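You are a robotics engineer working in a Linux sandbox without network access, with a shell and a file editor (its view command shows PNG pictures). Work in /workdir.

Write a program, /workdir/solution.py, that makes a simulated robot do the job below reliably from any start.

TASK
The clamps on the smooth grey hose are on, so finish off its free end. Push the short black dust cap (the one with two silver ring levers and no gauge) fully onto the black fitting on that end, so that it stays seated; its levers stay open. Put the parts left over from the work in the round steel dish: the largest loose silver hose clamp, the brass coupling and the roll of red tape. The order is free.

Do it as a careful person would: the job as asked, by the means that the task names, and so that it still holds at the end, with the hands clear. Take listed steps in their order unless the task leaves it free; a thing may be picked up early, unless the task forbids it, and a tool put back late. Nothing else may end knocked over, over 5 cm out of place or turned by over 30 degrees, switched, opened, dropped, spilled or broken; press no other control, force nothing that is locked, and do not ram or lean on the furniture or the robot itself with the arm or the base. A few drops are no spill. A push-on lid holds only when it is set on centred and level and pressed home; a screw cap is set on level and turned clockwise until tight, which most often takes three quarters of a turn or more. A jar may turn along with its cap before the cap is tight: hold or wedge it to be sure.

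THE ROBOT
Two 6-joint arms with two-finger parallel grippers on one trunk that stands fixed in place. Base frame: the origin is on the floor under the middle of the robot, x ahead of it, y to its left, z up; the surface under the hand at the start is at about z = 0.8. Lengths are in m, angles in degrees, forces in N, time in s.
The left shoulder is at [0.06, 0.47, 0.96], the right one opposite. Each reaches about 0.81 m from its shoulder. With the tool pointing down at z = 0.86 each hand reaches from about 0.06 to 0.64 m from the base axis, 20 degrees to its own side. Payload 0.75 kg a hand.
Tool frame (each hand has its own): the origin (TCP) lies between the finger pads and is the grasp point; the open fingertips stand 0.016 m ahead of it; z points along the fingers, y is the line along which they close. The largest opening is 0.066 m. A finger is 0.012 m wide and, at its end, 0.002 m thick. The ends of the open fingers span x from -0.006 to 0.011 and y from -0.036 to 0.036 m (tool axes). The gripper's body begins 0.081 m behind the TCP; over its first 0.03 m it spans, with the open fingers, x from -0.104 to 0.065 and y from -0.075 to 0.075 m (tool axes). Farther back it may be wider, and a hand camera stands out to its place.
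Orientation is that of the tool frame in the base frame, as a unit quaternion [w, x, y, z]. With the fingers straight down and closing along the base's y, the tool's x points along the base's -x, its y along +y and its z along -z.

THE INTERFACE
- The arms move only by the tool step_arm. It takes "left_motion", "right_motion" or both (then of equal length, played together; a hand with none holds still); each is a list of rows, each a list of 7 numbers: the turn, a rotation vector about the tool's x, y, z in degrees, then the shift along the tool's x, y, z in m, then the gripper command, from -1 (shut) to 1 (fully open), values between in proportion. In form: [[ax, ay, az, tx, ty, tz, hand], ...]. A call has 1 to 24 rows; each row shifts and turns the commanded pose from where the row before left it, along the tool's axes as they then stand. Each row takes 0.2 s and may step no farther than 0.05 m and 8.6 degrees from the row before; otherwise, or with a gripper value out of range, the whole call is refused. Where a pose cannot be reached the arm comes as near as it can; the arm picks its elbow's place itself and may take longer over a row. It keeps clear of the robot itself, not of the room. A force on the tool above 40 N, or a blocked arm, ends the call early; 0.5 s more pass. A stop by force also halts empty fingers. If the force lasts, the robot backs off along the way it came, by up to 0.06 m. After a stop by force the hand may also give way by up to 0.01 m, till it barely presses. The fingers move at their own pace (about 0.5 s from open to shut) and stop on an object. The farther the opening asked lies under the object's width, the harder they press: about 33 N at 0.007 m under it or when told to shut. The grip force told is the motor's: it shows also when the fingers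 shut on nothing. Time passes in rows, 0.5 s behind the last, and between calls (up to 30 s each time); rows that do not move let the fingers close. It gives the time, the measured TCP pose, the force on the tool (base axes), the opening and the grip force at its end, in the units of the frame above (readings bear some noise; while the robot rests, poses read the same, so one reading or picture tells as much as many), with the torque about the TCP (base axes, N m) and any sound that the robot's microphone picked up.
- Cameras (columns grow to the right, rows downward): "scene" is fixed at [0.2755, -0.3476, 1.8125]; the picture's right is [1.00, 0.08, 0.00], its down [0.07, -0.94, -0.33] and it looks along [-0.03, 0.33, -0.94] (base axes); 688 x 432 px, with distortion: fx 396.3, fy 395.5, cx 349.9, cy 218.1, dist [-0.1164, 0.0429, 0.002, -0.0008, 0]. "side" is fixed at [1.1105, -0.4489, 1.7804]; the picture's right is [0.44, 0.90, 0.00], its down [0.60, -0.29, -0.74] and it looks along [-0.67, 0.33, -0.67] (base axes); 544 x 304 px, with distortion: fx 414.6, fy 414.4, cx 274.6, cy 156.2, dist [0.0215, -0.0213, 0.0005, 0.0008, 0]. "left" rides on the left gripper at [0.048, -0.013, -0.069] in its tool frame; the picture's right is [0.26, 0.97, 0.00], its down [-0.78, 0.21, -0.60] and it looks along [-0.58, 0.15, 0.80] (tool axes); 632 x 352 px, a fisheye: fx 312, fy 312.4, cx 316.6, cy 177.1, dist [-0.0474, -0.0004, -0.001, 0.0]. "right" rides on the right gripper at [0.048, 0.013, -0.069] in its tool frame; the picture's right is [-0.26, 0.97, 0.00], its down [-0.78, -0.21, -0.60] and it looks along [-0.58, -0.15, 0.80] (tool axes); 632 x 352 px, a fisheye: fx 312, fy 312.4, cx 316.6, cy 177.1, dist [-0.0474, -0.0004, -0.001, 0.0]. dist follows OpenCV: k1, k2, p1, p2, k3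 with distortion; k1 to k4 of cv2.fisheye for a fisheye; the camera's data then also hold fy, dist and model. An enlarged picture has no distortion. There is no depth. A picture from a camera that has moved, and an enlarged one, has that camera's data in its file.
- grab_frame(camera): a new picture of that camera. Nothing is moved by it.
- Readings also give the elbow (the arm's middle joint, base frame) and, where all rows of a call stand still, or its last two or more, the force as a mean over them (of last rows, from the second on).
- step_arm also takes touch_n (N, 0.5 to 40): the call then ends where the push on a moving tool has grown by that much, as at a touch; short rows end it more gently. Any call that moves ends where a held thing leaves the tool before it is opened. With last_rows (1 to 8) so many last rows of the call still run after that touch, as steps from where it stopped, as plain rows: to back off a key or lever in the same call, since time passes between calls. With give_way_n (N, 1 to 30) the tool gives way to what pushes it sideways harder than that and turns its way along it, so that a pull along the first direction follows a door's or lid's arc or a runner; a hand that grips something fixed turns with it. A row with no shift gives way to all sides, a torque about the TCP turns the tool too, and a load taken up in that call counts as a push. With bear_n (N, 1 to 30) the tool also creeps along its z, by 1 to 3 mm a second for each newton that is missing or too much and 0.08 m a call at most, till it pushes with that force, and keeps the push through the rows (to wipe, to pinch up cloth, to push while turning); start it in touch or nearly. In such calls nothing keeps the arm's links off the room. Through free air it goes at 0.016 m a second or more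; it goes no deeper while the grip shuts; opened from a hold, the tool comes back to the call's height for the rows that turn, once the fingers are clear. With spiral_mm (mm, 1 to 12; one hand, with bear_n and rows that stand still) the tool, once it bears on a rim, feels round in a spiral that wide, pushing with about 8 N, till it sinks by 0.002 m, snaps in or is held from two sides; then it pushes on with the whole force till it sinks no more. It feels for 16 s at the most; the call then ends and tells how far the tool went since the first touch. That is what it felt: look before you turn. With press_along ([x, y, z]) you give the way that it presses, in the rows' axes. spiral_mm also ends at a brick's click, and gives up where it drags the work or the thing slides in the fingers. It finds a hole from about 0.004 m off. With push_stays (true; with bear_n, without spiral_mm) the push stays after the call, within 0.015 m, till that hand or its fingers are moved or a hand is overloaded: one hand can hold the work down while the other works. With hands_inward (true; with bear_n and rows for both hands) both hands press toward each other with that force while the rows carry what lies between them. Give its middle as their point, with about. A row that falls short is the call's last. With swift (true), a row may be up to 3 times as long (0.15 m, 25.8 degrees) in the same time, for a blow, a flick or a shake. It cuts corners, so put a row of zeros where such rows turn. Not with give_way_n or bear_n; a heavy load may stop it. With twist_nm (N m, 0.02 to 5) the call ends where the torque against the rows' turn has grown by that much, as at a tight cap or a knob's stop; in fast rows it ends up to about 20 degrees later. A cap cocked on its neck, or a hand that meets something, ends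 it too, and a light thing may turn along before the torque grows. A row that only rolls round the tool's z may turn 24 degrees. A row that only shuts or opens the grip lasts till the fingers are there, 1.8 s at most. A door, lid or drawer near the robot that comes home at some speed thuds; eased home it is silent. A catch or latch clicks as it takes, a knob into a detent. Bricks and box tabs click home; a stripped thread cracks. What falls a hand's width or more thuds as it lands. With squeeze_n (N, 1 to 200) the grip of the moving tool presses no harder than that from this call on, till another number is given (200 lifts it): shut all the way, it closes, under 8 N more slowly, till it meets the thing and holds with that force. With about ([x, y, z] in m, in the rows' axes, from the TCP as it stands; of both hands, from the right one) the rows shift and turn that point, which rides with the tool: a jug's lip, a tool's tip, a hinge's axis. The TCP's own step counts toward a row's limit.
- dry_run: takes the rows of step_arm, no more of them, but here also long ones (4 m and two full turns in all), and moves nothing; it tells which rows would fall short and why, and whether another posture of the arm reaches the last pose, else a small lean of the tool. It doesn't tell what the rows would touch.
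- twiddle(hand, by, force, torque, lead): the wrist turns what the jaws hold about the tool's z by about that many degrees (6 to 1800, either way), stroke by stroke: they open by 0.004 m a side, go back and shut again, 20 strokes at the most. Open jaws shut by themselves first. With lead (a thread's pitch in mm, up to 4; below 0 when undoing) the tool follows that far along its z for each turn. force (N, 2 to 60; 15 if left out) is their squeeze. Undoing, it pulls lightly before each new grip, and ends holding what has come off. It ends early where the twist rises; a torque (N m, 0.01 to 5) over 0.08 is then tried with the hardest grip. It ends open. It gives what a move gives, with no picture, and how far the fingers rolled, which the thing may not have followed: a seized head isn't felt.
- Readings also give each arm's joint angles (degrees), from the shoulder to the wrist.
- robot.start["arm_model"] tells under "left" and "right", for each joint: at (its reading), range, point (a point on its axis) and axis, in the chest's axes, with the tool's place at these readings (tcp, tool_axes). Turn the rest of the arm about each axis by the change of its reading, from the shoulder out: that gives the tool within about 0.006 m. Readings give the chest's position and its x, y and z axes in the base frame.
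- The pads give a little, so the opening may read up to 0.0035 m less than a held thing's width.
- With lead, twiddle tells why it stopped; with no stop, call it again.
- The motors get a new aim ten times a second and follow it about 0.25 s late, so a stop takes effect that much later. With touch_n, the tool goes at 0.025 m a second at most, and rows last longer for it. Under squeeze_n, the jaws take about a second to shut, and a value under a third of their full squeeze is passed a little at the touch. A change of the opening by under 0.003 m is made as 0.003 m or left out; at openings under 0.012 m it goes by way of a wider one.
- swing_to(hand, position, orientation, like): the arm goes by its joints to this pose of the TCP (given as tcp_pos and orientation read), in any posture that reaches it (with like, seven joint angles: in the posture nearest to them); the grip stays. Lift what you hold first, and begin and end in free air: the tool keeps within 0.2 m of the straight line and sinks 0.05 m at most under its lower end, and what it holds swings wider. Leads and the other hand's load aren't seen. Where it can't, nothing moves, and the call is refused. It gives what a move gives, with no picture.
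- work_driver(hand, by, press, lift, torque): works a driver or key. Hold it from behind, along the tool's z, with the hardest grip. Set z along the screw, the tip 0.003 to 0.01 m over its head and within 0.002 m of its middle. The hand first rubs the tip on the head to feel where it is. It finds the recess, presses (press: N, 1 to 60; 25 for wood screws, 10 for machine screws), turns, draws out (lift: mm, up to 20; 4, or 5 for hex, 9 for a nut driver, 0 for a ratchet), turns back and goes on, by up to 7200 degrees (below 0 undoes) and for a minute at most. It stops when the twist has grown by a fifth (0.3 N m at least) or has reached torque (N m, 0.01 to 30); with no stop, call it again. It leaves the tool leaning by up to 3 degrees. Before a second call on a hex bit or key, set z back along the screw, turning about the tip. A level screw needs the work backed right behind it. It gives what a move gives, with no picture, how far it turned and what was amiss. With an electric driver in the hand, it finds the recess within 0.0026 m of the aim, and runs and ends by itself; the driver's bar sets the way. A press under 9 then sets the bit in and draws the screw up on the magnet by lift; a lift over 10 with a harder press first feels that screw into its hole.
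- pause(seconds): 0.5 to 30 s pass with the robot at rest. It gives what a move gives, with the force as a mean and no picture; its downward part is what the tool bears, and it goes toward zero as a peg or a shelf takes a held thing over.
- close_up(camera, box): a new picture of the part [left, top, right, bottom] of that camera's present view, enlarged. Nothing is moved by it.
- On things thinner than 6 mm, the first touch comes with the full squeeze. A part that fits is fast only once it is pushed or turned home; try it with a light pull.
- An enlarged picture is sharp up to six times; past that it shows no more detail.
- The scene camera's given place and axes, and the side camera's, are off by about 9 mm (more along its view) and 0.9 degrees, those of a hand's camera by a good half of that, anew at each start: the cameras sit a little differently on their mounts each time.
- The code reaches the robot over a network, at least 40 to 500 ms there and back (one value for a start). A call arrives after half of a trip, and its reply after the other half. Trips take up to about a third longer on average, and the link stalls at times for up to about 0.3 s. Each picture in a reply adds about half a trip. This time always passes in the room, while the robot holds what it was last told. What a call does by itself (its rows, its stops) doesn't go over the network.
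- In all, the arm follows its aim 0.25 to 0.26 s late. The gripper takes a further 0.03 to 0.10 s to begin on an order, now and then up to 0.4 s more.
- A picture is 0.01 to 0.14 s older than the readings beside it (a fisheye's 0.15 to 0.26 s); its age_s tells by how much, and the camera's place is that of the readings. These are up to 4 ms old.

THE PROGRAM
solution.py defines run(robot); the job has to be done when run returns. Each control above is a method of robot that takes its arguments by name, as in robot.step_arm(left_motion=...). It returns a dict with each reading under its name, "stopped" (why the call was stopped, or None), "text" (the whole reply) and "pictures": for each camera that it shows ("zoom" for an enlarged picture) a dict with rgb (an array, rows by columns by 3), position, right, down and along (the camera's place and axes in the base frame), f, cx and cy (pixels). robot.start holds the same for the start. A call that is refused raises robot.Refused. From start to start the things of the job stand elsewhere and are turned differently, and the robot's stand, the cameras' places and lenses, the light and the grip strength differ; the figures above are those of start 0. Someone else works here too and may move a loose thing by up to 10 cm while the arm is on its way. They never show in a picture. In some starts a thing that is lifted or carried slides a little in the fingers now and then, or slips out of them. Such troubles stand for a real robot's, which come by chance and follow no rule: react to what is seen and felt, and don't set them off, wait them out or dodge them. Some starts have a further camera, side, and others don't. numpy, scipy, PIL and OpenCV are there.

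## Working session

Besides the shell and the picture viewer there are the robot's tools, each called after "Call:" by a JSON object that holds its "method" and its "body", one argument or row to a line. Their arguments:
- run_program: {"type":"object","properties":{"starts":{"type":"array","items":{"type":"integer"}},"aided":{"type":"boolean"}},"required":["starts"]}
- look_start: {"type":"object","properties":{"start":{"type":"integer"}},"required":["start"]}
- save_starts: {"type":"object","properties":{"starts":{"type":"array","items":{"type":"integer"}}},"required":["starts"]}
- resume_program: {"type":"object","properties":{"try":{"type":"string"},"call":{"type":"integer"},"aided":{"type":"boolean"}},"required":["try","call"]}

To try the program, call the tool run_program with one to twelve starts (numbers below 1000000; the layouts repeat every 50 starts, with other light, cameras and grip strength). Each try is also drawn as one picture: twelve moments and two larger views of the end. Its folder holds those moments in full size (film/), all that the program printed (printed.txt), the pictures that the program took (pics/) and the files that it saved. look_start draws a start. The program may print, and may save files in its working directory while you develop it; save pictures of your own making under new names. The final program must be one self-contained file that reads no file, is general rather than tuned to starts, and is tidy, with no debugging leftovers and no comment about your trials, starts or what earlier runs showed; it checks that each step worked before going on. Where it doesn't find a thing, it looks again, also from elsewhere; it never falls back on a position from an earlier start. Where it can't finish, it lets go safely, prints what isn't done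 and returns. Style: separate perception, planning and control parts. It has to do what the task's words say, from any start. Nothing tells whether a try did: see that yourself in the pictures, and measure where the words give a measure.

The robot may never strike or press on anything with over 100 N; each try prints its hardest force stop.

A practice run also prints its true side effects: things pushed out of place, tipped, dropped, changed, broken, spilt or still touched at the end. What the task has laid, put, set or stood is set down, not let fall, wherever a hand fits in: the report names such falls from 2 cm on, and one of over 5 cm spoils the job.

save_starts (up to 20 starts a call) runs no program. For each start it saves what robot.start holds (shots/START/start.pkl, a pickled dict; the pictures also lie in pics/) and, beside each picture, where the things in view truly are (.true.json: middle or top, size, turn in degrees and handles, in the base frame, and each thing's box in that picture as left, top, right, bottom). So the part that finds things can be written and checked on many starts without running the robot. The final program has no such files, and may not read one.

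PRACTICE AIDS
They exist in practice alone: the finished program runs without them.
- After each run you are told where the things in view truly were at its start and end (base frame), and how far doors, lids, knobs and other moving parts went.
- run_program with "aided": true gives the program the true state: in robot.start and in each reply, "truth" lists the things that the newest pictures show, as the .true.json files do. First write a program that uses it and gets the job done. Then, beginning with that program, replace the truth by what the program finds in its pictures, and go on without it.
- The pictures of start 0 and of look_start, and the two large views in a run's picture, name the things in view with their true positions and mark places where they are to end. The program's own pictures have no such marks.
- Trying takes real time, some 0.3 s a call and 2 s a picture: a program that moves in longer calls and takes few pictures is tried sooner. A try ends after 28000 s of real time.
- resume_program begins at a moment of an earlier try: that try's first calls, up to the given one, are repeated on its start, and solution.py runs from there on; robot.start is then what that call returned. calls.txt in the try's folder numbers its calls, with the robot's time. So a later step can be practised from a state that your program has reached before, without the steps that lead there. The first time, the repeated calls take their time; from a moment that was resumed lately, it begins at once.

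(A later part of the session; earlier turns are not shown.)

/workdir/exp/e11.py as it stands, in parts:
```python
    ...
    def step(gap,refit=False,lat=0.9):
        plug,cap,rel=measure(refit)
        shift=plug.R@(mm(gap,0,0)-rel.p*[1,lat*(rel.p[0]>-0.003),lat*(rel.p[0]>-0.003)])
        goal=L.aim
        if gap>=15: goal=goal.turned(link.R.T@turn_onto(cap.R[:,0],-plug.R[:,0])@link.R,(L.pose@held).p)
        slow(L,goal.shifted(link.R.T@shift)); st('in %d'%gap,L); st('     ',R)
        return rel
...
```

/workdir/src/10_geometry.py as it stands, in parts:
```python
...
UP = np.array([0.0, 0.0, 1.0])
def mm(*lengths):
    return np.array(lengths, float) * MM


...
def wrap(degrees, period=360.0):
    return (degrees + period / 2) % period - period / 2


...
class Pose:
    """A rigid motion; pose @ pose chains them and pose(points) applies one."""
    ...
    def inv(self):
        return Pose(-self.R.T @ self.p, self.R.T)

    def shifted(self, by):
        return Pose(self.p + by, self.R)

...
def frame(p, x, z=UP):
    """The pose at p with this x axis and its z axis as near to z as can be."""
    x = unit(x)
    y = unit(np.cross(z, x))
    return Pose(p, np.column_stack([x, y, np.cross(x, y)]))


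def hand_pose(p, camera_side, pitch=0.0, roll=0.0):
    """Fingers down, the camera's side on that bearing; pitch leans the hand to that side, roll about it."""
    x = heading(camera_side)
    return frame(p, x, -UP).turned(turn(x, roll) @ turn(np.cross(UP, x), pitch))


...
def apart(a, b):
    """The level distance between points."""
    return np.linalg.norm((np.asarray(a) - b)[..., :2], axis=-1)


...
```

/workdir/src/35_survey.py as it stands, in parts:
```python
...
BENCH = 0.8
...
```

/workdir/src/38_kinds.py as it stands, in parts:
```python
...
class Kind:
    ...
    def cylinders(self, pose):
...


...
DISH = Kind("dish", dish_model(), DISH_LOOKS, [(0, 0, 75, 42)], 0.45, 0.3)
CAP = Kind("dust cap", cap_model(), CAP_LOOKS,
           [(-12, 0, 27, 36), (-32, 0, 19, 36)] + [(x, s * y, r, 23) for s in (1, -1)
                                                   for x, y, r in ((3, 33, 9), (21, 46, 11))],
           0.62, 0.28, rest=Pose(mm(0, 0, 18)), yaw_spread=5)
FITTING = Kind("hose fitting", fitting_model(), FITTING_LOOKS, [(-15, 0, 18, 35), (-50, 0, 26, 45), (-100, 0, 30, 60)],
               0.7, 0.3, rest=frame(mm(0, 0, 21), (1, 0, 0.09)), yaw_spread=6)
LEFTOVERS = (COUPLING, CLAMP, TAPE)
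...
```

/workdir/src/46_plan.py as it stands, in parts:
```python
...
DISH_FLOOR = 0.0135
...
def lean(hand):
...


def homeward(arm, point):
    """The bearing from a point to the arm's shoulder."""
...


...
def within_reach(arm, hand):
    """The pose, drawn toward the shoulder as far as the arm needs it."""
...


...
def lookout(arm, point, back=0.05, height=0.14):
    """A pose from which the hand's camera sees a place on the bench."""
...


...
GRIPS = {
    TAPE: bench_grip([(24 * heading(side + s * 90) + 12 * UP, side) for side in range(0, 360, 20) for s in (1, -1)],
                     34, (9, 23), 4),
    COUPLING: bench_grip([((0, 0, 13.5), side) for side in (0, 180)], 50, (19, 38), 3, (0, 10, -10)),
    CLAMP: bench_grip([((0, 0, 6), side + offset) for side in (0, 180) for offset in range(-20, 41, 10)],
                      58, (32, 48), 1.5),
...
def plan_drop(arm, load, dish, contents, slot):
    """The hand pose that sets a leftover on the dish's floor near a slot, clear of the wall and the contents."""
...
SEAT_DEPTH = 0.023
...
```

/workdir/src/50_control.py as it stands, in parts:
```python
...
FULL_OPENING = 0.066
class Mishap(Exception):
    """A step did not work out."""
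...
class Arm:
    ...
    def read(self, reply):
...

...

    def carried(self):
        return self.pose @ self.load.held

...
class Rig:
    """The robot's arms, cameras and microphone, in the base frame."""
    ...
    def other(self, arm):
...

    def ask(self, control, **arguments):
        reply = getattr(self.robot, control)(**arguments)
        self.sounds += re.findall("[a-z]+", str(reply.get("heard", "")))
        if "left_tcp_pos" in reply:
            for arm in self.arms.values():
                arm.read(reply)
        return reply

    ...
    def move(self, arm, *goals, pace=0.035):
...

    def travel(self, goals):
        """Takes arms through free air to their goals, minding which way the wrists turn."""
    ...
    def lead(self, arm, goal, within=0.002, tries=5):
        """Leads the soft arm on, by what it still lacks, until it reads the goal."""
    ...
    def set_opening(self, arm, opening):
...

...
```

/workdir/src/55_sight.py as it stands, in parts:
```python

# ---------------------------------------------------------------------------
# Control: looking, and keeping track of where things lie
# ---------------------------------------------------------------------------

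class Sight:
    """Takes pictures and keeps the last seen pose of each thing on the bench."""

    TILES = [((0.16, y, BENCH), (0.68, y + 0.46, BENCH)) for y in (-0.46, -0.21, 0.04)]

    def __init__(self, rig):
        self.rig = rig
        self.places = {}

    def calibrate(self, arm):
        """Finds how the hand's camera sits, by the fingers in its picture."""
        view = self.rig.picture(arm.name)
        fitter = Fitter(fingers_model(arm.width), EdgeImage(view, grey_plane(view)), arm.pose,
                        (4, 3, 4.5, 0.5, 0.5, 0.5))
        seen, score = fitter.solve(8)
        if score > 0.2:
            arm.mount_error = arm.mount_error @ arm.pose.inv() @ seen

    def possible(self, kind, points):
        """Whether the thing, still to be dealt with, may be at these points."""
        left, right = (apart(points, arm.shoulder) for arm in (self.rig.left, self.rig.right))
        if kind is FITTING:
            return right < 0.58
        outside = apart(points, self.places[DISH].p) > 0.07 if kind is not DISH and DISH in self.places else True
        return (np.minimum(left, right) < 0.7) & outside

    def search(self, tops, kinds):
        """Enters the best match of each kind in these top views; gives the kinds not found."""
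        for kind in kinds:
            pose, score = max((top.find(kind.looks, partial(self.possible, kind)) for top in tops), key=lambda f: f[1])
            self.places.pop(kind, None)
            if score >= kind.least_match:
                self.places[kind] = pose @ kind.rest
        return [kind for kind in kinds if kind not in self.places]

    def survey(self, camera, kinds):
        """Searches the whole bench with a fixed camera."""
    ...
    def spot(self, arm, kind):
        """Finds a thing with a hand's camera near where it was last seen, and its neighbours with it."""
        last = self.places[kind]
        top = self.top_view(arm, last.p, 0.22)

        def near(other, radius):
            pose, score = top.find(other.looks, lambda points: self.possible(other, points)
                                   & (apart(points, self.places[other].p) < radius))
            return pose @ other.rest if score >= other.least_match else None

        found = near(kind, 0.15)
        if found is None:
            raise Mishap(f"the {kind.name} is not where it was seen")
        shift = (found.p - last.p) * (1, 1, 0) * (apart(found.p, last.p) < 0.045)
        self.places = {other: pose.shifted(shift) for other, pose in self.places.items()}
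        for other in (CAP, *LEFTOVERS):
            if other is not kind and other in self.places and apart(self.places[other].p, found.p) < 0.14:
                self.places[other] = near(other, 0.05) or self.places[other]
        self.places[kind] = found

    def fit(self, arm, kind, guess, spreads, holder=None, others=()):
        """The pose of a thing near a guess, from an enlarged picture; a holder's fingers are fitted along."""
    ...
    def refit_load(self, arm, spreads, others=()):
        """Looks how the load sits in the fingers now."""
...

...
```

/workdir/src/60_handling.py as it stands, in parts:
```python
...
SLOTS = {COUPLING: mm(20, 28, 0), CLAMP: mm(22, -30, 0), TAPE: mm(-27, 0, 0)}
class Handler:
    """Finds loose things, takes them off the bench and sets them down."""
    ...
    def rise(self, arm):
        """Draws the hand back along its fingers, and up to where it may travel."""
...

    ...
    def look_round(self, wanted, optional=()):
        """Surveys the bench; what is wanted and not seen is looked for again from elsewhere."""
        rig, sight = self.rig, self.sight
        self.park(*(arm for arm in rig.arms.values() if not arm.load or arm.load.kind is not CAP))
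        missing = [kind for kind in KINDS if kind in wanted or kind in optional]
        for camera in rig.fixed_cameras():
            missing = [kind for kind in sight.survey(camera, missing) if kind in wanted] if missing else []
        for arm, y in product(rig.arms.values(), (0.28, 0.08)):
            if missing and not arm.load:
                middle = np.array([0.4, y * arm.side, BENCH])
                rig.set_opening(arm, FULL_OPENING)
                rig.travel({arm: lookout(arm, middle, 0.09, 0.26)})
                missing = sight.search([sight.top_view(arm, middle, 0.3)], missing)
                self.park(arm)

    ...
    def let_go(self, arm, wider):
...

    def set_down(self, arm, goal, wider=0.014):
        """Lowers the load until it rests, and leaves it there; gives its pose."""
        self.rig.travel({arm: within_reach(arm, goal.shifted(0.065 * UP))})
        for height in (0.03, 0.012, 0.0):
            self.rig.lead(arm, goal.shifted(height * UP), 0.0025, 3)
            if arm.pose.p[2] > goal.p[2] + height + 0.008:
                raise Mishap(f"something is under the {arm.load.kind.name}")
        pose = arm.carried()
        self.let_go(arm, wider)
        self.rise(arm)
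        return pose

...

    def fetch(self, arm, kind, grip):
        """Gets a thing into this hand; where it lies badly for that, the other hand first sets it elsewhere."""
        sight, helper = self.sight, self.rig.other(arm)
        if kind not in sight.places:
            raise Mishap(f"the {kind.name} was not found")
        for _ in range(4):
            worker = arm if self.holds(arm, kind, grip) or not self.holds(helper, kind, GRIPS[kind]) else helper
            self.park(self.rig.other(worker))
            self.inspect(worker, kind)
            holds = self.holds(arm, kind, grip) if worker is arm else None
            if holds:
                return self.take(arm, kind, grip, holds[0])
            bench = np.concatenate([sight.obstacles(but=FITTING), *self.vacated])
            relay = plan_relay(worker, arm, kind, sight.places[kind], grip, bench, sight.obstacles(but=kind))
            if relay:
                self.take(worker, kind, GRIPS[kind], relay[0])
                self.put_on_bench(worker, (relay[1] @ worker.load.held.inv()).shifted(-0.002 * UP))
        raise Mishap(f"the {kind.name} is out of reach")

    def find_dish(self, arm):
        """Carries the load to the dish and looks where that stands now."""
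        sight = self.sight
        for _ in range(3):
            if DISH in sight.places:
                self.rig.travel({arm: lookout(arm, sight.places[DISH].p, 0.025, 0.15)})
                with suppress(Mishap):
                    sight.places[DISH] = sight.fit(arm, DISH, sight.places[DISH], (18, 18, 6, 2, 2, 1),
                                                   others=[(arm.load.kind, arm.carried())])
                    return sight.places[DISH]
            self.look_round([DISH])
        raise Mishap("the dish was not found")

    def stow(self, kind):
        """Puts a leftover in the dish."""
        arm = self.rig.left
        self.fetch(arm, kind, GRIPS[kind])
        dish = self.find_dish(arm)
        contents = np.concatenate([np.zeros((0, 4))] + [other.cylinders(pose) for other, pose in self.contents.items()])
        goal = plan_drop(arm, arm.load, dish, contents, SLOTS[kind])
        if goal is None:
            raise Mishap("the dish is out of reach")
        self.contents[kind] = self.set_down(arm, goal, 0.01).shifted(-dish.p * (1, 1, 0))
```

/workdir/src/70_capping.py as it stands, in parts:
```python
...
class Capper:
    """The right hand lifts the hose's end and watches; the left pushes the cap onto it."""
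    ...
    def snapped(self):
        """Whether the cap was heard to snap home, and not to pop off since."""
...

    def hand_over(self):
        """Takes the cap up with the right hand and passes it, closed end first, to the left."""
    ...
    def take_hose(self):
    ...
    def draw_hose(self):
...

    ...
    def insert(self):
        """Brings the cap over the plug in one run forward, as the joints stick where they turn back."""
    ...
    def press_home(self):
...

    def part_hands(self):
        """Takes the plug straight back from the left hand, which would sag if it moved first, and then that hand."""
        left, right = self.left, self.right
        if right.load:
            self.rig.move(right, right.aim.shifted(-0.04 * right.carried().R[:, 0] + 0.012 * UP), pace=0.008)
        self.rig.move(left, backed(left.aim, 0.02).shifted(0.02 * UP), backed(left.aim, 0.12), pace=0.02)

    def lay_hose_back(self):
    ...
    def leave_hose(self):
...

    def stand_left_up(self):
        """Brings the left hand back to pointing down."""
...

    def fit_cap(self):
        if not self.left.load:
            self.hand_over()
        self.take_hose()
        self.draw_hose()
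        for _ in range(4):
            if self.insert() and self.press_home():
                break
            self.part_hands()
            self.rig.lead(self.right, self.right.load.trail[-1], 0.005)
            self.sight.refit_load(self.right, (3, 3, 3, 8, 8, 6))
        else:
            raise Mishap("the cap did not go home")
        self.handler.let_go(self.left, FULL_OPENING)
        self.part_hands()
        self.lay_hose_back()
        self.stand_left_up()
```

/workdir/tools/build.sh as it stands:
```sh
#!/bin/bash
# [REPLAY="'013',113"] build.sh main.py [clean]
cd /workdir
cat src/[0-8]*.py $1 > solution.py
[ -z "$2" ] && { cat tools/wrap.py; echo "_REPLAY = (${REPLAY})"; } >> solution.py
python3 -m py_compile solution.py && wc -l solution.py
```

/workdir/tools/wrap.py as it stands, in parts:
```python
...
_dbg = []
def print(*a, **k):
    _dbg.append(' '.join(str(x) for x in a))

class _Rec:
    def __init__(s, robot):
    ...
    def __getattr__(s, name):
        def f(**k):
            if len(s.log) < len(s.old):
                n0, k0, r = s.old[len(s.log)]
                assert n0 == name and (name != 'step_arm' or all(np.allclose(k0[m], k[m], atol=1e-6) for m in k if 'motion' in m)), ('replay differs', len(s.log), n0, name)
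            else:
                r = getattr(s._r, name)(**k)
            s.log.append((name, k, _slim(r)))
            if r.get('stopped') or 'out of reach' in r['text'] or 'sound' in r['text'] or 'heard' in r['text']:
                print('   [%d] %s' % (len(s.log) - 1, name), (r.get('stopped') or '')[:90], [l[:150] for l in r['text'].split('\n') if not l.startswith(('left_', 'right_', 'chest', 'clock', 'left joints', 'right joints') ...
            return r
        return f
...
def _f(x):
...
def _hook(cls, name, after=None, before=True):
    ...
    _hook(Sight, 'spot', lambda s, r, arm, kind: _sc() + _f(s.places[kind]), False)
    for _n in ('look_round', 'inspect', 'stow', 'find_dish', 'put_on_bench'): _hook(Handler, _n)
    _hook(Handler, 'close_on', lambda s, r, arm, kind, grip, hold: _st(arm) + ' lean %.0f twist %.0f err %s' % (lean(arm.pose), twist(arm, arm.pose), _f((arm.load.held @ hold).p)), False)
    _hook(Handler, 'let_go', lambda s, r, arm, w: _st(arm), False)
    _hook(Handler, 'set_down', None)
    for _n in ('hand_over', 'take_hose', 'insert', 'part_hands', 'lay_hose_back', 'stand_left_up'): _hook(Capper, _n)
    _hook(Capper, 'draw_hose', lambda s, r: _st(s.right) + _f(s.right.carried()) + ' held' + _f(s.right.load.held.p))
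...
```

View /workdir/runs/021_start7/film.png

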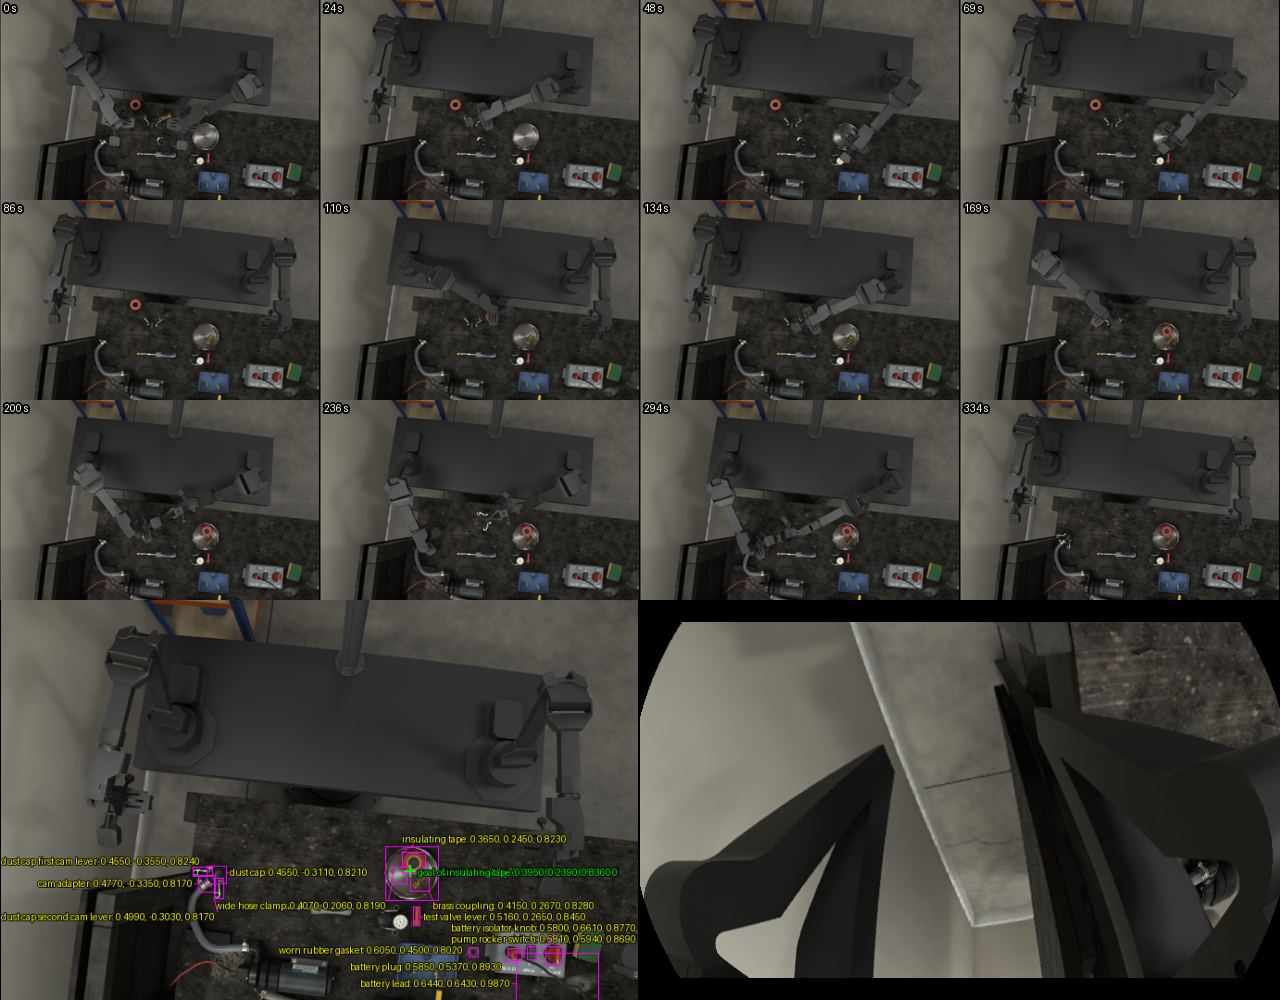

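```bash
cd /workdir; python3 - <<'E'
p='src/50_control.py'; s=open(p).read()
s=s.replace("""        reply = getattr(self.robot, control)(**arguments)
""","""        try:
            reply = getattr(self.robot, control)(**arguments)
        except self.robot.Refused as refusal:
            raise Mishap(f"{control} was refused: {refusal}") from refusal
""")
s=s.replace("""    def carried(self):""","""    def has(self, kind):
        return self.load is not None and self.load.kind is kind

    def carried(self):""")
open(p,'w').write(s)

p='src/55_sight.py'; s=open(p).read()
s=s.replace("apart(self.places[other].p, found.p) < 0.14:","apart(self.places[other].p, found.p) < 0.2:").replace("near(other, 0.05) or","near(other, 0.12) or")
open(p,'w').write(s)

p='src/60_handling.py'; s=open(p).read()
s=s.replace("if not arm.load or arm.load.kind is not CAP))","if not arm.has(CAP)))")
a=s.index("    def set_down("); b=s.index("    def fetch(")
s=s[:a]+'''    def lower(self, arm, goal):
        """Lowers the load until it rests; tells whether that is at the goal."""
        self.rig.travel({arm: within_reach(arm, goal.shifted(0.065 * UP))})
        for height in (0.03, 0.012, 0.0):
            self.rig.lead(arm, goal.shifted(height * UP), 0.0025, 3)
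            if arm.pose.p[2] > goal.p[2] + height + 0.008:
                return False
        return True

    def leave(self, arm, wider):
        """Lets the load go and draws back; gives the pose that it was left in."""
        pose = arm.carried()
        self.let_go(arm, wider)
        self.rise(arm)
        return pose

    def put_on_bench(self, arm, goal):
        kind = arm.load.kind
        if not self.lower(arm, goal):
            raise Mishap(f"something is under the {kind.name}")
        pose = self.leave(arm, 0.014)
        self.sight.places[kind] = frame(np.r_[pose.p[:2], BENCH], pose.R[:, 0] * (1, 1, 0)) @ kind.rest

    def put_back(self, arm):
        """Sets the load down where it was taken."""
        self.rise(arm)
        self.lower(arm, arm.load.trail[0])
        self.leave(arm, 0.014)

'''+s[b:]
a=s.index("    def find_dish(")
s=s[:a]+'''    def find_dish(self, arm):
        """Goes to the dish and looks where that stands now."""
        sight = self.sight
        for _ in range(3):
            if DISH in sight.places:
                self.rig.travel({arm: lookout(arm, sight.places[DISH].p, 0.025, 0.14)})
                load = [(arm.load.kind, arm.carried())] if arm.load else []
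                with suppress(Mishap):
                    sight.places[DISH] = sight.fit(arm, DISH, sight.places[DISH], (18, 18, 6, 2, 2, 1), others=load)
                    return sight.places[DISH]
            self.look_round([DISH])
        raise Mishap("the dish was not found")

    def look_in_dish(self, kinds):
        """Looks whether and where these leftovers lie in the dish."""
        arm = self.rig.left
        self.rig.set_opening(arm, FULL_OPENING)
        middle = self.find_dish(arm).p * (1, 1, 0)
        for kind in kinds:
            spread = 6 if kind in self.contents else 20
            guess = self.contents.pop(kind, Pose((0, 0, BENCH + DISH_FLOOR))).shifted(middle)
            others = [(other, pose.shifted(middle)) for other, pose in self.contents.items()]
            with suppress(Mishap):
                pose = self.sight.fit(arm, kind, guess, (spread, spread, 3, 3, 3, 2 * spread), others=others)
                if apart(pose.p, middle) < 0.06:
                    self.contents[kind] = pose.shifted(-middle)

    def stow(self, kind):
        """Puts a leftover in the dish."""
        arm = self.rig.left
        if kind in self.sight.places:
            self.fetch(arm, kind, GRIPS[kind])
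            dish = self.find_dish(arm)
            contents = np.reshape([row for other, pose in self.contents.items() for row in other.cylinders(pose)], (-1, 4))
            goal = plan_drop(arm, arm.load, dish, contents, SLOTS[kind])
            if goal is None:
                raise Mishap("the dish is out of reach")
            self.lower(arm, goal)
            self.contents[kind] = self.leave(arm, 0.01).shifted(-dish.p * (1, 1, 0))
        self.look_in_dish([kind])
        if kind not in self.contents:
            raise Mishap(f"the {kind.name} is not seen in the dish")
'''
open(p,'w').write(s)

p='src/70_capping.py'; s=open(p).read()
a=s.index("    def fit_cap(")
s=s[:a]+'''    def put_cap_down(self):
        """Lays the cap from the left hand on the bench, mouth first and as flat as the hand can go."""
        left = self.left
        self.stand_left_up()
        spot = (left.load.trail[0].p + mm(0, 40, 0)) * (1, 1, 0) + (BENCH + 0.062) * UP
        self.handler.lower(left, hand_pose(spot, homeward(left, spot) - 90, 0, -45))
        self.handler.leave(left, FULL_OPENING)

    def withdraw(self):
        """Gets the hands away from each other and from the hose, which is laid back; the left may keep the cap."""
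        left, right = self.left, self.right
        if left.has(CAP) and self.snapped():
            self.handler.let_go(left, FULL_OPENING)
        if not left.load and lean(left.pose) > 45:
            self.rig.set_opening(left, FULL_OPENING)
        if lean(left.pose) > 45 and apart(left.pose.p, right.pose.p) < 0.16:
            self.part_hands()
        if right.has(FITTING):
            self.lay_hose_back()
        elif FITTING in self.sight.places and apart(right.pose.p, self.sight.places[FITTING].p) < 0.09:
            self.leave_hose()
        if not left.load:
            self.stand_left_up()

    def fit_cap(self):
        """Pushes the cap home on the hose's fitting."""
        left, right = self.left, self.right
        if self.snapped():
            return
        if not left.has(CAP):
            self.hand_over()
        self.take_hose()
        self.draw_hose()
        for _ in range(4):
            if self.insert() and self.press_home():
                break
            self.part_hands()
            self.rig.lead(right, right.load.trail[-1], 0.005)
            self.sight.refit_load(right, (3, 3, 3, 8, 8, 6))
        else:
            raise Mishap("the cap did not go home")
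        seat = right.carried().inv() @ self.link @ left.carried()
        self.handler.let_go(left, FULL_OPENING)
        self.part_hands()
        cap = self.sight.fit(right, CAP, right.carried() @ seat, (3, 3, 3, 3, 3, 3), others=[(FITTING, right.carried())])
        if right.carried().inv()(cap.p)[0] > 0.005 - SEAT_DEPTH or not self.snapped():
            raise Mishap("the cap did not stay on")
        self.withdraw()
'''
s=s.replace("""        if right.load:
            self.rig.move(right, right.aim.shifted(-0.04""","""        if right.has(FITTING):
            self.rig.move(right, right.aim.shifted(-0.04""")
open(p,'w').write(s)
open('src/90_main.py','w').write('''

# ---------------------------------------------------------------------------
# The job
# ---------------------------------------------------------------------------

class Job:
    """Runs the steps, tries again after a mishap and reports what is left undone."""

    PASSES, ATTEMPTS = 2, 3

    def __init__(self, robot):
        self.rig = Rig(robot)
        self.sight = Sight(self.rig)
        self.handler = Handler(self.rig, self.sight)
        self.capper = Capper(self.rig, self.sight, self.handler)

    def undone(self):
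        leftovers = [kind for kind in LEFTOVERS if kind not in self.handler.contents]
        return leftovers if self.capper.snapped() else leftovers + [CAP]

    def persist(self, step, *arguments):
        """Runs a step of tidying up, once more where it is stopped."""
        for _ in range(2):
            with suppress(Mishap):
                return step(*arguments)

    def empty_hands(self, keep_cap):
        left, right = self.rig.left, self.rig.right
        self.persist(self.capper.withdraw)
        for arm in (right, left):
            if arm is left and arm.has(CAP):
                if not keep_cap:
                    self.persist(self.capper.put_cap_down)
            elif arm.load:
                self.persist(self.handler.put_back, arm)

    def attempt(self, kind, look):
        """One try at a leftover or the cap; tells whether it worked."""
        try:
            if look:
                needed = [FITTING] if self.rig.left.has(CAP) else [kind, FITTING if kind is CAP else DISH]
                self.handler.look_round(needed, [DISH, FITTING, *self.undone()])
            if kind is CAP:
                self.capper.fit_cap()
            else:
                self.handler.stow(kind)
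            return True
        except Mishap as mishap:
            print(f"While dealing with the {kind.name}: {mishap}.")
            self.empty_hands(keep_cap=True)
            return False

    def do(self):
        for arm in self.rig.arms.values():
            self.persist(self.sight.calibrate, arm)
        look = True
        for _ in range(self.PASSES):
            for kind in self.undone():
                for _ in range(self.ATTEMPTS):
                    look = not self.attempt(kind, look or kind not in self.sight.places and not self.rig.left.load)
                    if not look:
                        break
            self.empty_hands(keep_cap=False)
            self.persist(self.handler.park, self.rig.right)
            self.persist(self.handler.look_in_dish, list(self.handler.contents))
            look = True
            if not self.undone():
                break
        self.persist(self.handler.park, self.rig.left, self.rig.right)
        for kind in self.undone():
            print("Not done: the", kind.name, "is not seated on the fitting." if kind is CAP else "is not seen in the dish.")


def run(robot):
    Job(robot).do()
''')
p='tools/wrap.py'; s=open(p).read()
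s=s.replace("_hook(Handler, 'set_down', None)","_hook(Handler, 'lower', lambda s, r, arm, goal: str(r) + _f(goal) + _f(arm.pose.p - goal.p), False)\n    _hook(Handler, 'look_in_dish', lambda s, r, kinds: ' '.join(_f(k) + _f(p) for k, p in s.contents.items()), False)")
s=s.replace("'stow', 'find_dish', 'put_on_bench')","'stow', 'put_back')")
s=s.replace("('hand_over', 'take_hose', 'insert', 'part_hands', 'lay_hose_back', 'stand_left_up')","('hand_over', 'insert', 'part_hands', 'lay_hose_back', 'put_cap_down')")
s=s.replace("[l[:150] for l in r['text'].split('\\n') if not l.startswith(('left_', 'right_', 'chest', 'clock', 'left joints', 'right joints'))])","[l[:150] for l in r['text'].split('\\n') if not l.startswith(('left_', 'right_', 'chest', 'clock', 'left joints', 'right joints', 'stop'))])")
s=s.replace("""    _dbg.append(' '.join(str(x) for x in a))
""","""    _dbg.append(' '.join(str(x) for x in a))
    if _dbg[-1].startswith(('While', 'Not done')): _b.print(_dbg[-1][:160])
""")
open(p,'w').write(s)
E
cat > tools/sum.py <<'E'
import sys,glob,re
for run in sorted(glob.glob('/workdir/runs/%s*'%sys.argv[1])):
    L=open(run+'/dbg.txt').read().split('\n'); print('==',run.split('/')[-1])
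    print('  fits',' '.join('%s'%l.split()[2][1:] for l in L if l.startswith('  fit')))
    print('  ',' | '.join(re.sub(r'.*close_on: (.).* (w[\d.]+) .*lean (\d+).*',r'\1 \2 l\3',l) for l in L if 'close_on:' in l))
    m=[re.search(r'mouth \[(.*?)\]',l).group(1).split() for l in L if 'measure:' in l]; print('   mouth',' '.join('%.0f(%.1f)'%(float(a),(float(b)**2+float(c)**2)**.5) for a,b,c in m))
    print('   bear',' '.join(re.search(r'f=(\d+)',l).group(1) for l in L if 'bear:' in l))
    d=[l for l in L if 'look_in_dish' in l]; print('  ',d[-1].strip()[:200] if d else '')
    for l in L:
        if 'MISHAP' in l or 'step_arm' in l and l.startswith('   [') or 'lower: False' in l or 'Error' in l or l.startswith('Not done'): print(l[:190])
E
tools/build.sh src/90_main.py
```

```text
1826 solution.py
```

Call:
{"method": "run_program", "body": {
  "starts": [20,23,6,1]
}}

```text
start 20: the program ran to its end; ended at 550 s after 384 calls; force stops 4, the hardest at 40 N; side effects: none; picture: runs/022_start20/film.png
truly, at the start (base frame, m): wide hose clamp middle [0.495, 0.054, 0.805], turned 121.0 degrees; steel parts dish middle [0.425, 0.18, 0.821], turned -90.0 degrees; cam adapter middle [0.528, -0.33, 0.817], turned -132.0 degrees; brass coupling middle [0.339, 0.038, 0.814], turned -91.0 degrees; insulating tape middle [0.337, -0.259, 0.809], turned -6.0 degrees; dust cap first cam lever middle [0.391, -0.035, 0.818], turned to 125.0 degrees (shut 0.0, open 125.0); wide clamp screw middle [0.474, 0.065, 0.805], turned to -0.0 degrees (shut 0.0, open 720.0); dust cap middle [0.419, -0.07, 0.818], turned 90.0 degrees; dust cap second cam lever middle [0.391, -0.104, 0.818], turned to 125.0 degrees (shut 0.0, open 125.0); gauge coupler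 first cam lever middle [0.559, 0.191, 0.818], turned to 0.0 degrees (shut 0.0, open 125.0); test valve lever middle [0.566, 0.265, 0.845], turned to 0.0 degrees (shut 0.0, open 90.0); nut driver middle [0.578, -0.028, 0.816], turned 94.0 degrees; gauge coupler middle [0.582, 0.24, 0.827], turned -177.0 degrees; gauge coupler second cam lever middle [0.61, 0.193, 0.818], turned to 0.0 degrees (shut 0.0, open 125.0); hose clamp middle [0.672, 0.311, 0.809], turned -170.0 degrees
truly, at the end (base frame, m): wide hose clamp middle [0.45, 0.157, 0.819], turned 110.0 degrees; steel parts dish middle [0.425, 0.18, 0.821], turned -90.0 degrees; cam adapter middle [0.529, -0.343, 0.817], turned -128.0 degrees; brass coupling middle [0.446, 0.212, 0.828], turned -27.0 degrees; insulating tape middle [0.396, 0.184, 0.823], turned 47.0 degrees; dust cap first cam lever middle [0.507, -0.363, 0.824], turned to 125.0 degrees (shut 0.0, open 125.0); dust cap middle [0.506, -0.319, 0.821], turned -128.0 degrees; battery plug middle [0.635, 0.538, 0.893], turned 90.0 degrees; dust cap second cam lever middle [0.55, -0.309, 0.818], turned to 124.7 degrees (shut 0.0, open 125.0); pump rocker switch middle [0.631, 0.595, 0.869], turned to -12.0 degrees (shut -12.0, open 12.0); battery isolator knob middle [0.629, 0.661, 0.877], turned to 0.0 degrees (shut 0.0, open 90.0); test valve lever middle [0.566, 0.265, 0.845], turned to 0.0 degrees (shut 0.0, open 90.0); wide clamp screw middle [0.431, 0.172, 0.819], turned to 0.0 degrees (shut 0.0, open 720.0); battery lead middle [0.694, 0.643, 0.987]; worn rubber gasket middle [0.655, 0.45, 0.802], turned 90.0 degrees; gauge needle middle [0.583, 0.219, 0.855], turned to 0.0 degrees (shut 0.0, open 270.0)
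truly, parts that move: dust cap first cam lever turns from 0 (shut) to 125 (open) degrees: 125 at the start, 125 to 125 on the way, 125 at the end; wide clamp screw turns from 0 (shut) to 720 (open) degrees: -0 at the start, -0 to -0 on the way, 0 at the end; dust cap second cam lever turns from 0 (shut) to 125 (open) degrees: 125 at the start, 124.7 to 125 on the way, 124.7 at the end; gauge coupler first cam lever turns from 0 (shut) to 125 (open) degrees: 0 at the start, 0 to 0 on the way, 0 at the end; test valve lever turns from 0 (shut) to 90 (open) degrees: 0 at the start, 0 to 0 on the way, 0 at the end; gauge coupler second cam lever turns from 0 (shut) to 125 (open) degrees: 0 at the start, 0 to 0 on the way, 0 at the end; pump rocker switch turns from -12 (shut) to 12 (open) degrees: -12 at the start, -12 to -12 on the way, -12 at the end; battery isolator knob turns from 0 (shut) to 90 (open) degrees: 0 at the start, 0 to 0 on the way, 0 at the end
While dealing with the dust cap: the right hand lost sight of the dust cap.

start 23: the program ran to its end; ended at 366 s after 227 calls; force stops 2, the hardest at 40 N; side effects: none; picture: runs/022_start23/film.png
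truly, at the start (base frame, m): wide hose clamp middle [0.433, 0.163, 0.805], turned 10.0 degrees; steel parts dish middle [0.404, 0.34, 0.821], turned -158.0 degrees; cam adapter middle [0.528, -0.231, 0.817], turned -132.0 degrees; brass coupling middle [0.359, 0.122, 0.814], turned 56.0 degrees; insulating tape middle [0.353, -0.081, 0.809], turned -14.0 degrees; dust cap second cam lever middle [0.391, -0.004, 0.818], turned to 125.0 degrees (shut 0.0, open 125.0); dust cap middle [0.419, 0.03, 0.818], turned 90.0 degrees; dust cap first cam lever middle [0.391, 0.064, 0.818], turned to 125.0 degrees (shut 0.0, open 125.0); rear clamp screw middle [0.534, -0.259, 0.827], turned to 0.0 degrees (shut 0.0, open 1980.0); nut driver middle [0.578, 0.072, 0.816], turned 94.0 degrees; gauge coupler first cam lever middle [0.559, 0.291, 0.818], turned to 0.0 degrees (shut 0.0, open 125.0); outlet hose middle [0.658, -0.218, 0.847]; test valve lever middle [0.566, 0.365, 0.845], turned to 0.0 degrees (shut 0.0, open 90.0); gauge coupler middle [0.582, 0.34, 0.827], turned -177.0 degrees; gauge coupler second cam lever middle [0.61, 0.293, 0.818], turned to 0.0 degrees (shut 0.0, open 125.0); timber offcut middle [0.69, -0.214, 0.818], turned 90.0 degrees
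truly, at the end (base frame, m): wide hose clamp middle [0.419, 0.311, 0.819], turned 123.0 degrees; steel parts dish middle [0.404, 0.34, 0.821], turned -158.0 degrees; cam adapter middle [0.528, -0.237, 0.817], turned -130.0 degrees; brass coupling middle [0.425, 0.37, 0.828], turned 144.0 degrees; insulating tape middle [0.375, 0.35, 0.823], turned 31.0 degrees; wide clamp screw middle [0.397, 0.322, 0.819], turned to 0.0 degrees (shut 0.0, open 720.0); test valve lever middle [0.566, 0.365, 0.845], turned to 0.0 degrees (shut 0.0, open 90.0); dust cap first cam lever middle [0.506, -0.257, 0.826], turned to 125.0 degrees (shut 0.0, open 125.0); rear clamp screw middle [0.535, -0.265, 0.828], turned to 0.0 degrees (shut 0.0, open 1980.0); battery plug middle [0.635, 0.637, 0.893], turned 90.0 degrees; gauge coupler middle [0.582, 0.34, 0.827], turned -177.0 degrees; gauge coupler first cam lever middle [0.559, 0.291, 0.818], turned to 0.0 degrees (shut 0.0, open 125.0); dust cap middle [0.506, -0.213, 0.821], turned -130.0 degrees; pump rocker switch middle [0.631, 0.694, 0.869], turned to -12.0 degrees (shut -12.0, open 12.0); worn rubber gasket middle [0.655, 0.55, 0.802], turned 90.0 degrees; gauge coupler second cam lever middle [0.61, 0.293, 0.818], turned to 0.0 degrees (shut 0.0, open 125.0)
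truly, parts that move: dust cap second cam lever turns from 0 (shut) to 125 (open) degrees: 125 at the start, 125 to 125 on the way, 125 at the end; dust cap first cam lever turns from 0 (shut) to 125 (open) degrees: 125 at the start, 125 to 125 on the way, 125 at the end; rear clamp screw turns from 0 (shut) to 1980 (open) degrees: 0 at the start, 0 to 0 on the way, 0 at the end; gauge coupler first cam lever turns from 0 (shut) to 125 (open) degrees: 0 at the start, 0 to 0 on the way, 0 at the end; test valve lever turns from 0 (shut) to 90 (open) degrees: 0 at the start, 0 to 0 on the way, 0 at the end; gauge coupler second cam lever turns from 0 (shut) to 125 (open) degrees: 0 at the start, 0 to 0 on the way, 0 at the end; pump rocker switch turns from -12 (shut) to 12 (open) degrees: -12 at the start, -12 to -12 on the way, -12 at the end; spare clamp screw turns from 0 (shut) to 720 (open) degrees: 0 at the start, 0 to 0 on the way, 0 at the end

start 6: the program ran to its end; ended at 382 s after 232 calls; force stops 0; side effects: none; picture: runs/022_start6/film.png
truly, at the start (base frame, m): wide hose clamp middle [0.441, -0.014, 0.805], turned 96.0 degrees; steel parts dish middle [0.35, 0.23, 0.821], turned 90.0 degrees; cam adapter middle [0.478, -0.281, 0.817], turned -132.0 degrees; brass coupling middle [0.259, -0.011, 0.814], turned 72.0 degrees; insulating tape middle [0.328, -0.105, 0.809], turned -157.0 degrees; dust cap first cam lever middle [0.341, 0.014, 0.818], turned to 125.0 degrees (shut 0.0, open 125.0); dust cap middle [0.369, -0.02, 0.818], turned 90.0 degrees; dust cap second cam lever middle [0.341, -0.054, 0.818], turned to 125.0 degrees (shut 0.0, open 125.0); wide clamp screw middle [0.426, 0.005, 0.805], turned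 to -0.0 degrees (shut 0.0, open 720.0); nut driver middle [0.528, 0.022, 0.816], turned 94.0 degrees; gauge coupler first cam lever middle [0.509, 0.241, 0.818], turned to 0.0 degrees (shut 0.0, open 125.0); rear clamp screw middle [0.484, -0.309, 0.827], turned to 0.0 degrees (shut 0.0, open 1980.0); test valve lever middle [0.516, 0.315, 0.845], turned to 0.0 degrees (shut 0.0, open 90.0); gauge coupler middle [0.532, 0.29, 0.827], turned -177.0 degrees; gauge coupler second cam lever middle [0.56, 0.243, 0.818], turned to 0.0 degrees (shut 0.0, open 125.0); outlet hose middle [0.608, -0.268, 0.847]
truly, at the end (base frame, m): wide hose clamp middle [0.374, 0.205, 0.819], turned 109.0 degrees; steel parts dish middle [0.35, 0.23, 0.821], turned 90.0 degrees; cam adapter middle [0.477, -0.288, 0.817], turned -129.0 degrees; brass coupling middle [0.375, 0.257, 0.828], turned 147.0 degrees; insulating tape middle [0.324, 0.235, 0.823], turned -128.0 degrees; dust cap first cam lever middle [0.455, -0.309, 0.824], turned to 125.0 degrees (shut 0.0, open 125.0); battery plug middle [0.585, 0.587, 0.893], turned 90.0 degrees; rear clamp screw middle [0.485, -0.316, 0.828], turned to 0.0 degrees (shut 0.0, open 1980.0); test valve lever middle [0.516, 0.315, 0.845], turned to 0.0 degrees (shut 0.0, open 90.0); wide clamp screw middle [0.356, 0.22, 0.819], turned to 0.0 degrees (shut 0.0, open 720.0); dust cap middle [0.455, -0.264, 0.821], turned -129.0 degrees; pump rocker switch middle [0.581, 0.644, 0.869], turned to -12.0 degrees (shut -12.0, open 12.0); gauge coupler middle [0.532, 0.29, 0.827], turned -177.0 degrees; worn rubber gasket middle [0.605, 0.5, 0.802], turned 90.0 degrees; dust cap second cam lever middle [0.498, -0.256, 0.817], turned to 125.0 degrees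 (shut 0.0, open 125.0); battery isolator knob middle [0.58, 0.711, 0.877], turned to 0.0 degrees (shut 0.0, open 90.0)
truly, parts that move: dust cap first cam lever turns from 0 (shut) to 125 (open) degrees: 125 at the start, 125 to 125 on the way, 125 at the end; dust cap second cam lever turns from 0 (shut) to 125 (open) degrees: 125 at the start, 125 to 125 on the way, 125 at the end; wide clamp screw turns from 0 (shut) to 720 (open) degrees: -0 at the start, -0 to -0 on the way, 0 at the end; gauge coupler first cam lever turns from 0 (shut) to 125 (open) degrees: 0 at the start, 0 to 0 on the way, 0 at the end; rear clamp screw turns from 0 (shut) to 1980 (open) degrees: 0 at the start, 0 to 0 on the way, 0 at the end; test valve lever turns from 0 (shut) to 90 (open) degrees: 0 at the start, 0 to 0 on the way, 0 at the end; gauge coupler second cam lever turns from 0 (shut) to 125 (open) degrees: 0 at the start, 0 to 0 on the way, 0 at the end; pump rocker switch turns from -12 (shut) to 12 (open) degrees: -12 at the start, -12 to -12 on the way, -12 at the end

start 1: the program ran to its end; ended at 393 s after 259 calls; force stops 0; side effects: none; picture: runs/022_start1/film.png
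truly, at the start (base frame, m): wide hose clamp middle [0.396, 0.135, 0.805], turned 11.0 degrees; steel parts dish middle [0.344, 0.273, 0.821], turned -71.0 degrees; cam adapter middle [0.478, -0.231, 0.817], turned -132.0 degrees; brass coupling middle [0.273, 0.064, 0.814], turned -123.0 degrees; insulating tape middle [0.304, -0.171, 0.809], turned 28.0 degrees; dust cap first cam lever middle [0.341, 0.064, 0.818], turned to 125.0 degrees (shut 0.0, open 125.0); dust cap second cam lever middle [0.341, -0.004, 0.818], turned to 125.0 degrees (shut 0.0, open 125.0); wide clamp screw middle [0.414, 0.151, 0.805], turned to -0.0 degrees (shut 0.0, open 720.0); dust cap middle [0.369, 0.03, 0.818], turned 90.0 degrees; rear clamp screw middle [0.484, -0.259, 0.827], turned to 0.0 degrees (shut 0.0, open 1980.0); nut driver middle [0.528, 0.072, 0.816], turned 94.0 degrees; gauge coupler first cam lever middle [0.509, 0.291, 0.818], turned to 0.0 degrees (shut 0.0, open 125.0); test valve lever middle [0.516, 0.365, 0.845], turned to 0.0 degrees (shut 0.0, open 90.0); outlet hose middle [0.608, -0.218, 0.847]; gauge coupler middle [0.532, 0.34, 0.827], turned -177.0 degrees; gauge coupler second cam lever middle [0.56, 0.293, 0.818], turned to 0.0 degrees (shut 0.0, open 125.0)
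truly, at the end (base frame, m): wide hose clamp middle [0.363, 0.247, 0.819], turned -13.0 degrees; steel parts dish middle [0.345, 0.273, 0.821], turned -70.0 degrees; cam adapter middle [0.478, -0.238, 0.817], turned -130.0 degrees; brass coupling middle [0.37, 0.306, 0.828], turned -38.0 degrees; insulating tape middle [0.319, 0.287, 0.823], turned 62.0 degrees; test valve lever middle [0.516, 0.365, 0.845], turned to 0.0 degrees (shut 0.0, open 90.0); wide clamp screw middle [0.386, 0.254, 0.819], turned to 0.0 degrees (shut 0.0, open 720.0); battery plug middle [0.585, 0.637, 0.893], turned 90.0 degrees; gauge coupler middle [0.532, 0.34, 0.827], turned -177.0 degrees; dust cap first cam lever middle [0.456, -0.258, 0.827], turned to 125.0 degrees (shut 0.0, open 125.0); gauge coupler first cam lever middle [0.509, 0.291, 0.818], turned to 0.0 degrees (shut 0.0, open 125.0); pump rocker switch middle [0.581, 0.694, 0.869], turned to -12.0 degrees (shut -12.0, open 12.0); worn rubber gasket middle [0.605, 0.55, 0.802], turned 90.0 degrees; dust cap middle [0.456, -0.214, 0.821], turned -129.0 degrees; gauge coupler second cam lever middle [0.56, 0.293, 0.818], turned to 0.0 degrees (shut 0.0, open 125.0); hose clamp middle [0.622, 0.41, 0.809], turned -170.0 degrees
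truly, parts that move: dust cap first cam lever turns from 0 (shut) to 125 (open) degrees: 125 at the start, 125 to 125 on the way, 125 at the end; dust cap second cam lever turns from 0 (shut) to 125 (open) degrees: 125 at the start, 125 to 125 on the way, 125 at the end; wide clamp screw turns from 0 (shut) to 720 (open) degrees: -0 at the start, -0 to -0 on the way, 0 at the end; rear clamp screw turns from 0 (shut) to 1980 (open) degrees: 0 at the start, 0 to 2.4 on the way, 2.4 at the end; gauge coupler first cam lever turns from 0 (shut) to 125 (open) degrees: 0 at the start, 0 to 0 on the way, 0 at the end; test valve lever turns from 0 (shut) to 90 (open) degrees: 0 at the start, 0 to 0 on the way, 0 at the end; gauge coupler second cam lever turns from 0 (shut) to 125 (open) degrees: 0 at the start, 0 to 0 on the way, 0 at the end; pump rocker switch turns from -12 (shut) to 12 (open) degrees: -12 at the start, -12 to -12 on the way, -12 at the end
While dealing with the red tape: the right hand lost sight of the red tape.
```

```bash
cd /workdir; python3 tools/sum.py 022
```

```text
== 022_start1
  fits .49 .56 .41 .50 .54 .74 .71 .48 .69 .71 .71 .62 .70 .63 .73 .07 .05 .73 .73 .71 .79 .78 .78 .61 .67 .64 .42 .46 .44 .41 .40 .39 .41 .46 .48 .51 .50 .49 .46 .49 .50 .48 .53 .59 .57 .57 .51 .54 .51 .52 .47 .48 .50 .40 .39 .52 .37 .38 .52 .35 .67 .34 .64 .62
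   L w28.2 l4 | L w41.6 l1 | R w13.4 l1 | L w13.4 l2 | R w36.8 l20 | R w22.1 l11
   mouth 46(17.7) 28(0.5) 20(1.1) 15(2.2) 11(2.4) 5(1.6) 4(0.4) -2(0.9) -4(0.8) -12(0.9) -15(0.9) -21(0.8) -23(0.1)
   bear 8 15 20 24 0
   [258] look_in_dish: coupling(0.028 0.033 0.811 y139 p-6) clamp(0.010 -0.024 0.818 y-23 p1) tape(-0.027 0.014 0.813 y20 p1)
   MISHAP in close_on the right hand lost sight of the red tape
   [234] step_arm  ['heard: snap']
== 022_start20
  fits .46 .44 .60 .63 .59 .72 .69 .46 .64 .61 .61 .60 .67 .61 .76 .72 .68 .75 .76 .75 .58 .65 .64 .39 .41 .38 .36 .37 .36 .37 .46 .40 .46 .44 .44 .43 .42 .42 .44 .38 .42 .45 .39 .46 .36 .38 .38 .38 .34 .45 .28 .28 .49 .27 .28 .43 .46 .45 .43 .42 .40 .41 .44 .34 .41 .42 .41 .44 .39 .37 .38 .39 .35 .44 .33 .29 .46 .26 .30 .29 .45 .31 .06 .06 .07 .13 .07 .13 .06 .14 .07 .08 .07 .07
   L w21.6 l1 | L w41.6 l17 | R w13.2 l17 | L w12.8 l2 | R w36.0 l19 | R w22.4 l14 | R w26.4 l15
   mouth 43(19.9) 28(0.8) 21(2.5) 16(1.7) 10(0.6) 5(0.6) 3(0.4) -1(0.5) -4(0.8) -12(1.4) -16(1.4) 44(10.9) 28(1.2) 22(0.2) 14(1.1) 10(1.0) 6(0.8) 3(0.2) -2(2.1) -5(0.6) -10(0.7) -16(0.4) -19(1.3) -21(1.6)
   bear 8 15 20 24 27 30 36 42 0
   MISHAP in look_in_dish the dish was not found
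   MISHAP in measure the right hand lost sight of the dust cap
   [319] step_arm stopped in row 5 (right hand): the force on the tool passed its limit at 40 N (the reading []
   [320] step_arm stopped in row 8 (right hand): the arm was blocked; the commanded pose is now the measured []
   [321] step_arm stopped in row 8 (right hand): the force on the tool passed its limit at 40 N (the reading []
   [322] step_arm stopped in row 8 (right hand): the force on the tool passed its limit at 40 N (the reading []
   [323] step_arm stopped in row 7 (right hand): the force on the tool passed its limit at 40 N (the reading ['heard: snap']
   MISHAP in look_in_dish the dish was not found
   MISHAP in look_in_dish the dish was not found
== 022_start23
  fits .47 .54 .48 .50 .56 .68 .65 .56 .68 .70 .70 .53 .63 .61 .80 .78 .73 .42 .66 .58 .43 .46 .46 .44 .33 .33 .31 .45 .49 .50 .49 .49 .48 .48 .50 .50 .51 .53 .50 .50 .51 .47 .42 .43 .45 .43 .51 .42 .35 .51 .32 .32 .51 .32 .64 .37 .65 .61
   L w21.5 l12 | L w42.6 l1 | L w13.7 l24 | R w36.9 l26 | R w22.2 l12
   mouth 44(1.6) 27(1.2) 22(1.2) 14(1.5) 10(1.1) 7(0.3) 2(1.0) -1(0.4) -5(0.6) -10(0.3) -16(1.0) -22(1.1) -23(1.7)
   bear 8 15 20 24 27 30 0
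   [226] look_in_dish: coupling(0.020 0.031 0.815 y144 p-5) clamp(0.016 -0.030 0.818 y115 p-1) tape(-0.030 0.008 0.815 y42 p-1)
   [202] step_arm stopped in row 2 (right hand): the force on the tool passed its limit at 40 N (the reading []
   [205] step_arm  ['heard: snap']
   [206] step_arm stopped in row 5 (right hand): the force on the tool passed its limit at 40 N (the reading []
== 022_start6
  fits .44 .53 .54 .52 .53 .79 .75 .30 .61 .61 .62 .65 .72 .48 .76 .75 .73 .58 .69 .61 .42 .39 .39 .41 .33 .35 .34 .52 .47 .49 .49 .49 .49 .49 .48 .48 .50 .50 .51 .48 .49 .43 .38 .39 .40 .38 .39 .39 .40 .48 .41 .34 .48 .33 .29 .49 .37 .70 .42 .61 .58
   L w21.3 l10 | L w42.9 l24 | L w13.8 l25 | R w35.9 l17 | R w22.4 l13
   mouth 43(13.6) 28(3.1) 21(1.7) 15(0.9) 10(0.4) 5(1.9) 6(1.6) 6(1.4) 6(1.3) 5(1.9) -0(0.4) -7(1.2) -12(1.6) -16(1.3) -18(1.6) -18(1.2)
   bear 8 15 0
   [231] look_in_dish: coupling(0.027 0.026 0.810 y147 p-5) clamp(0.023 -0.027 0.820 y105 p-1) tape(-0.027 0.005 0.813 y29 p1)
   [208] step_arm  ['heard: snap']
```

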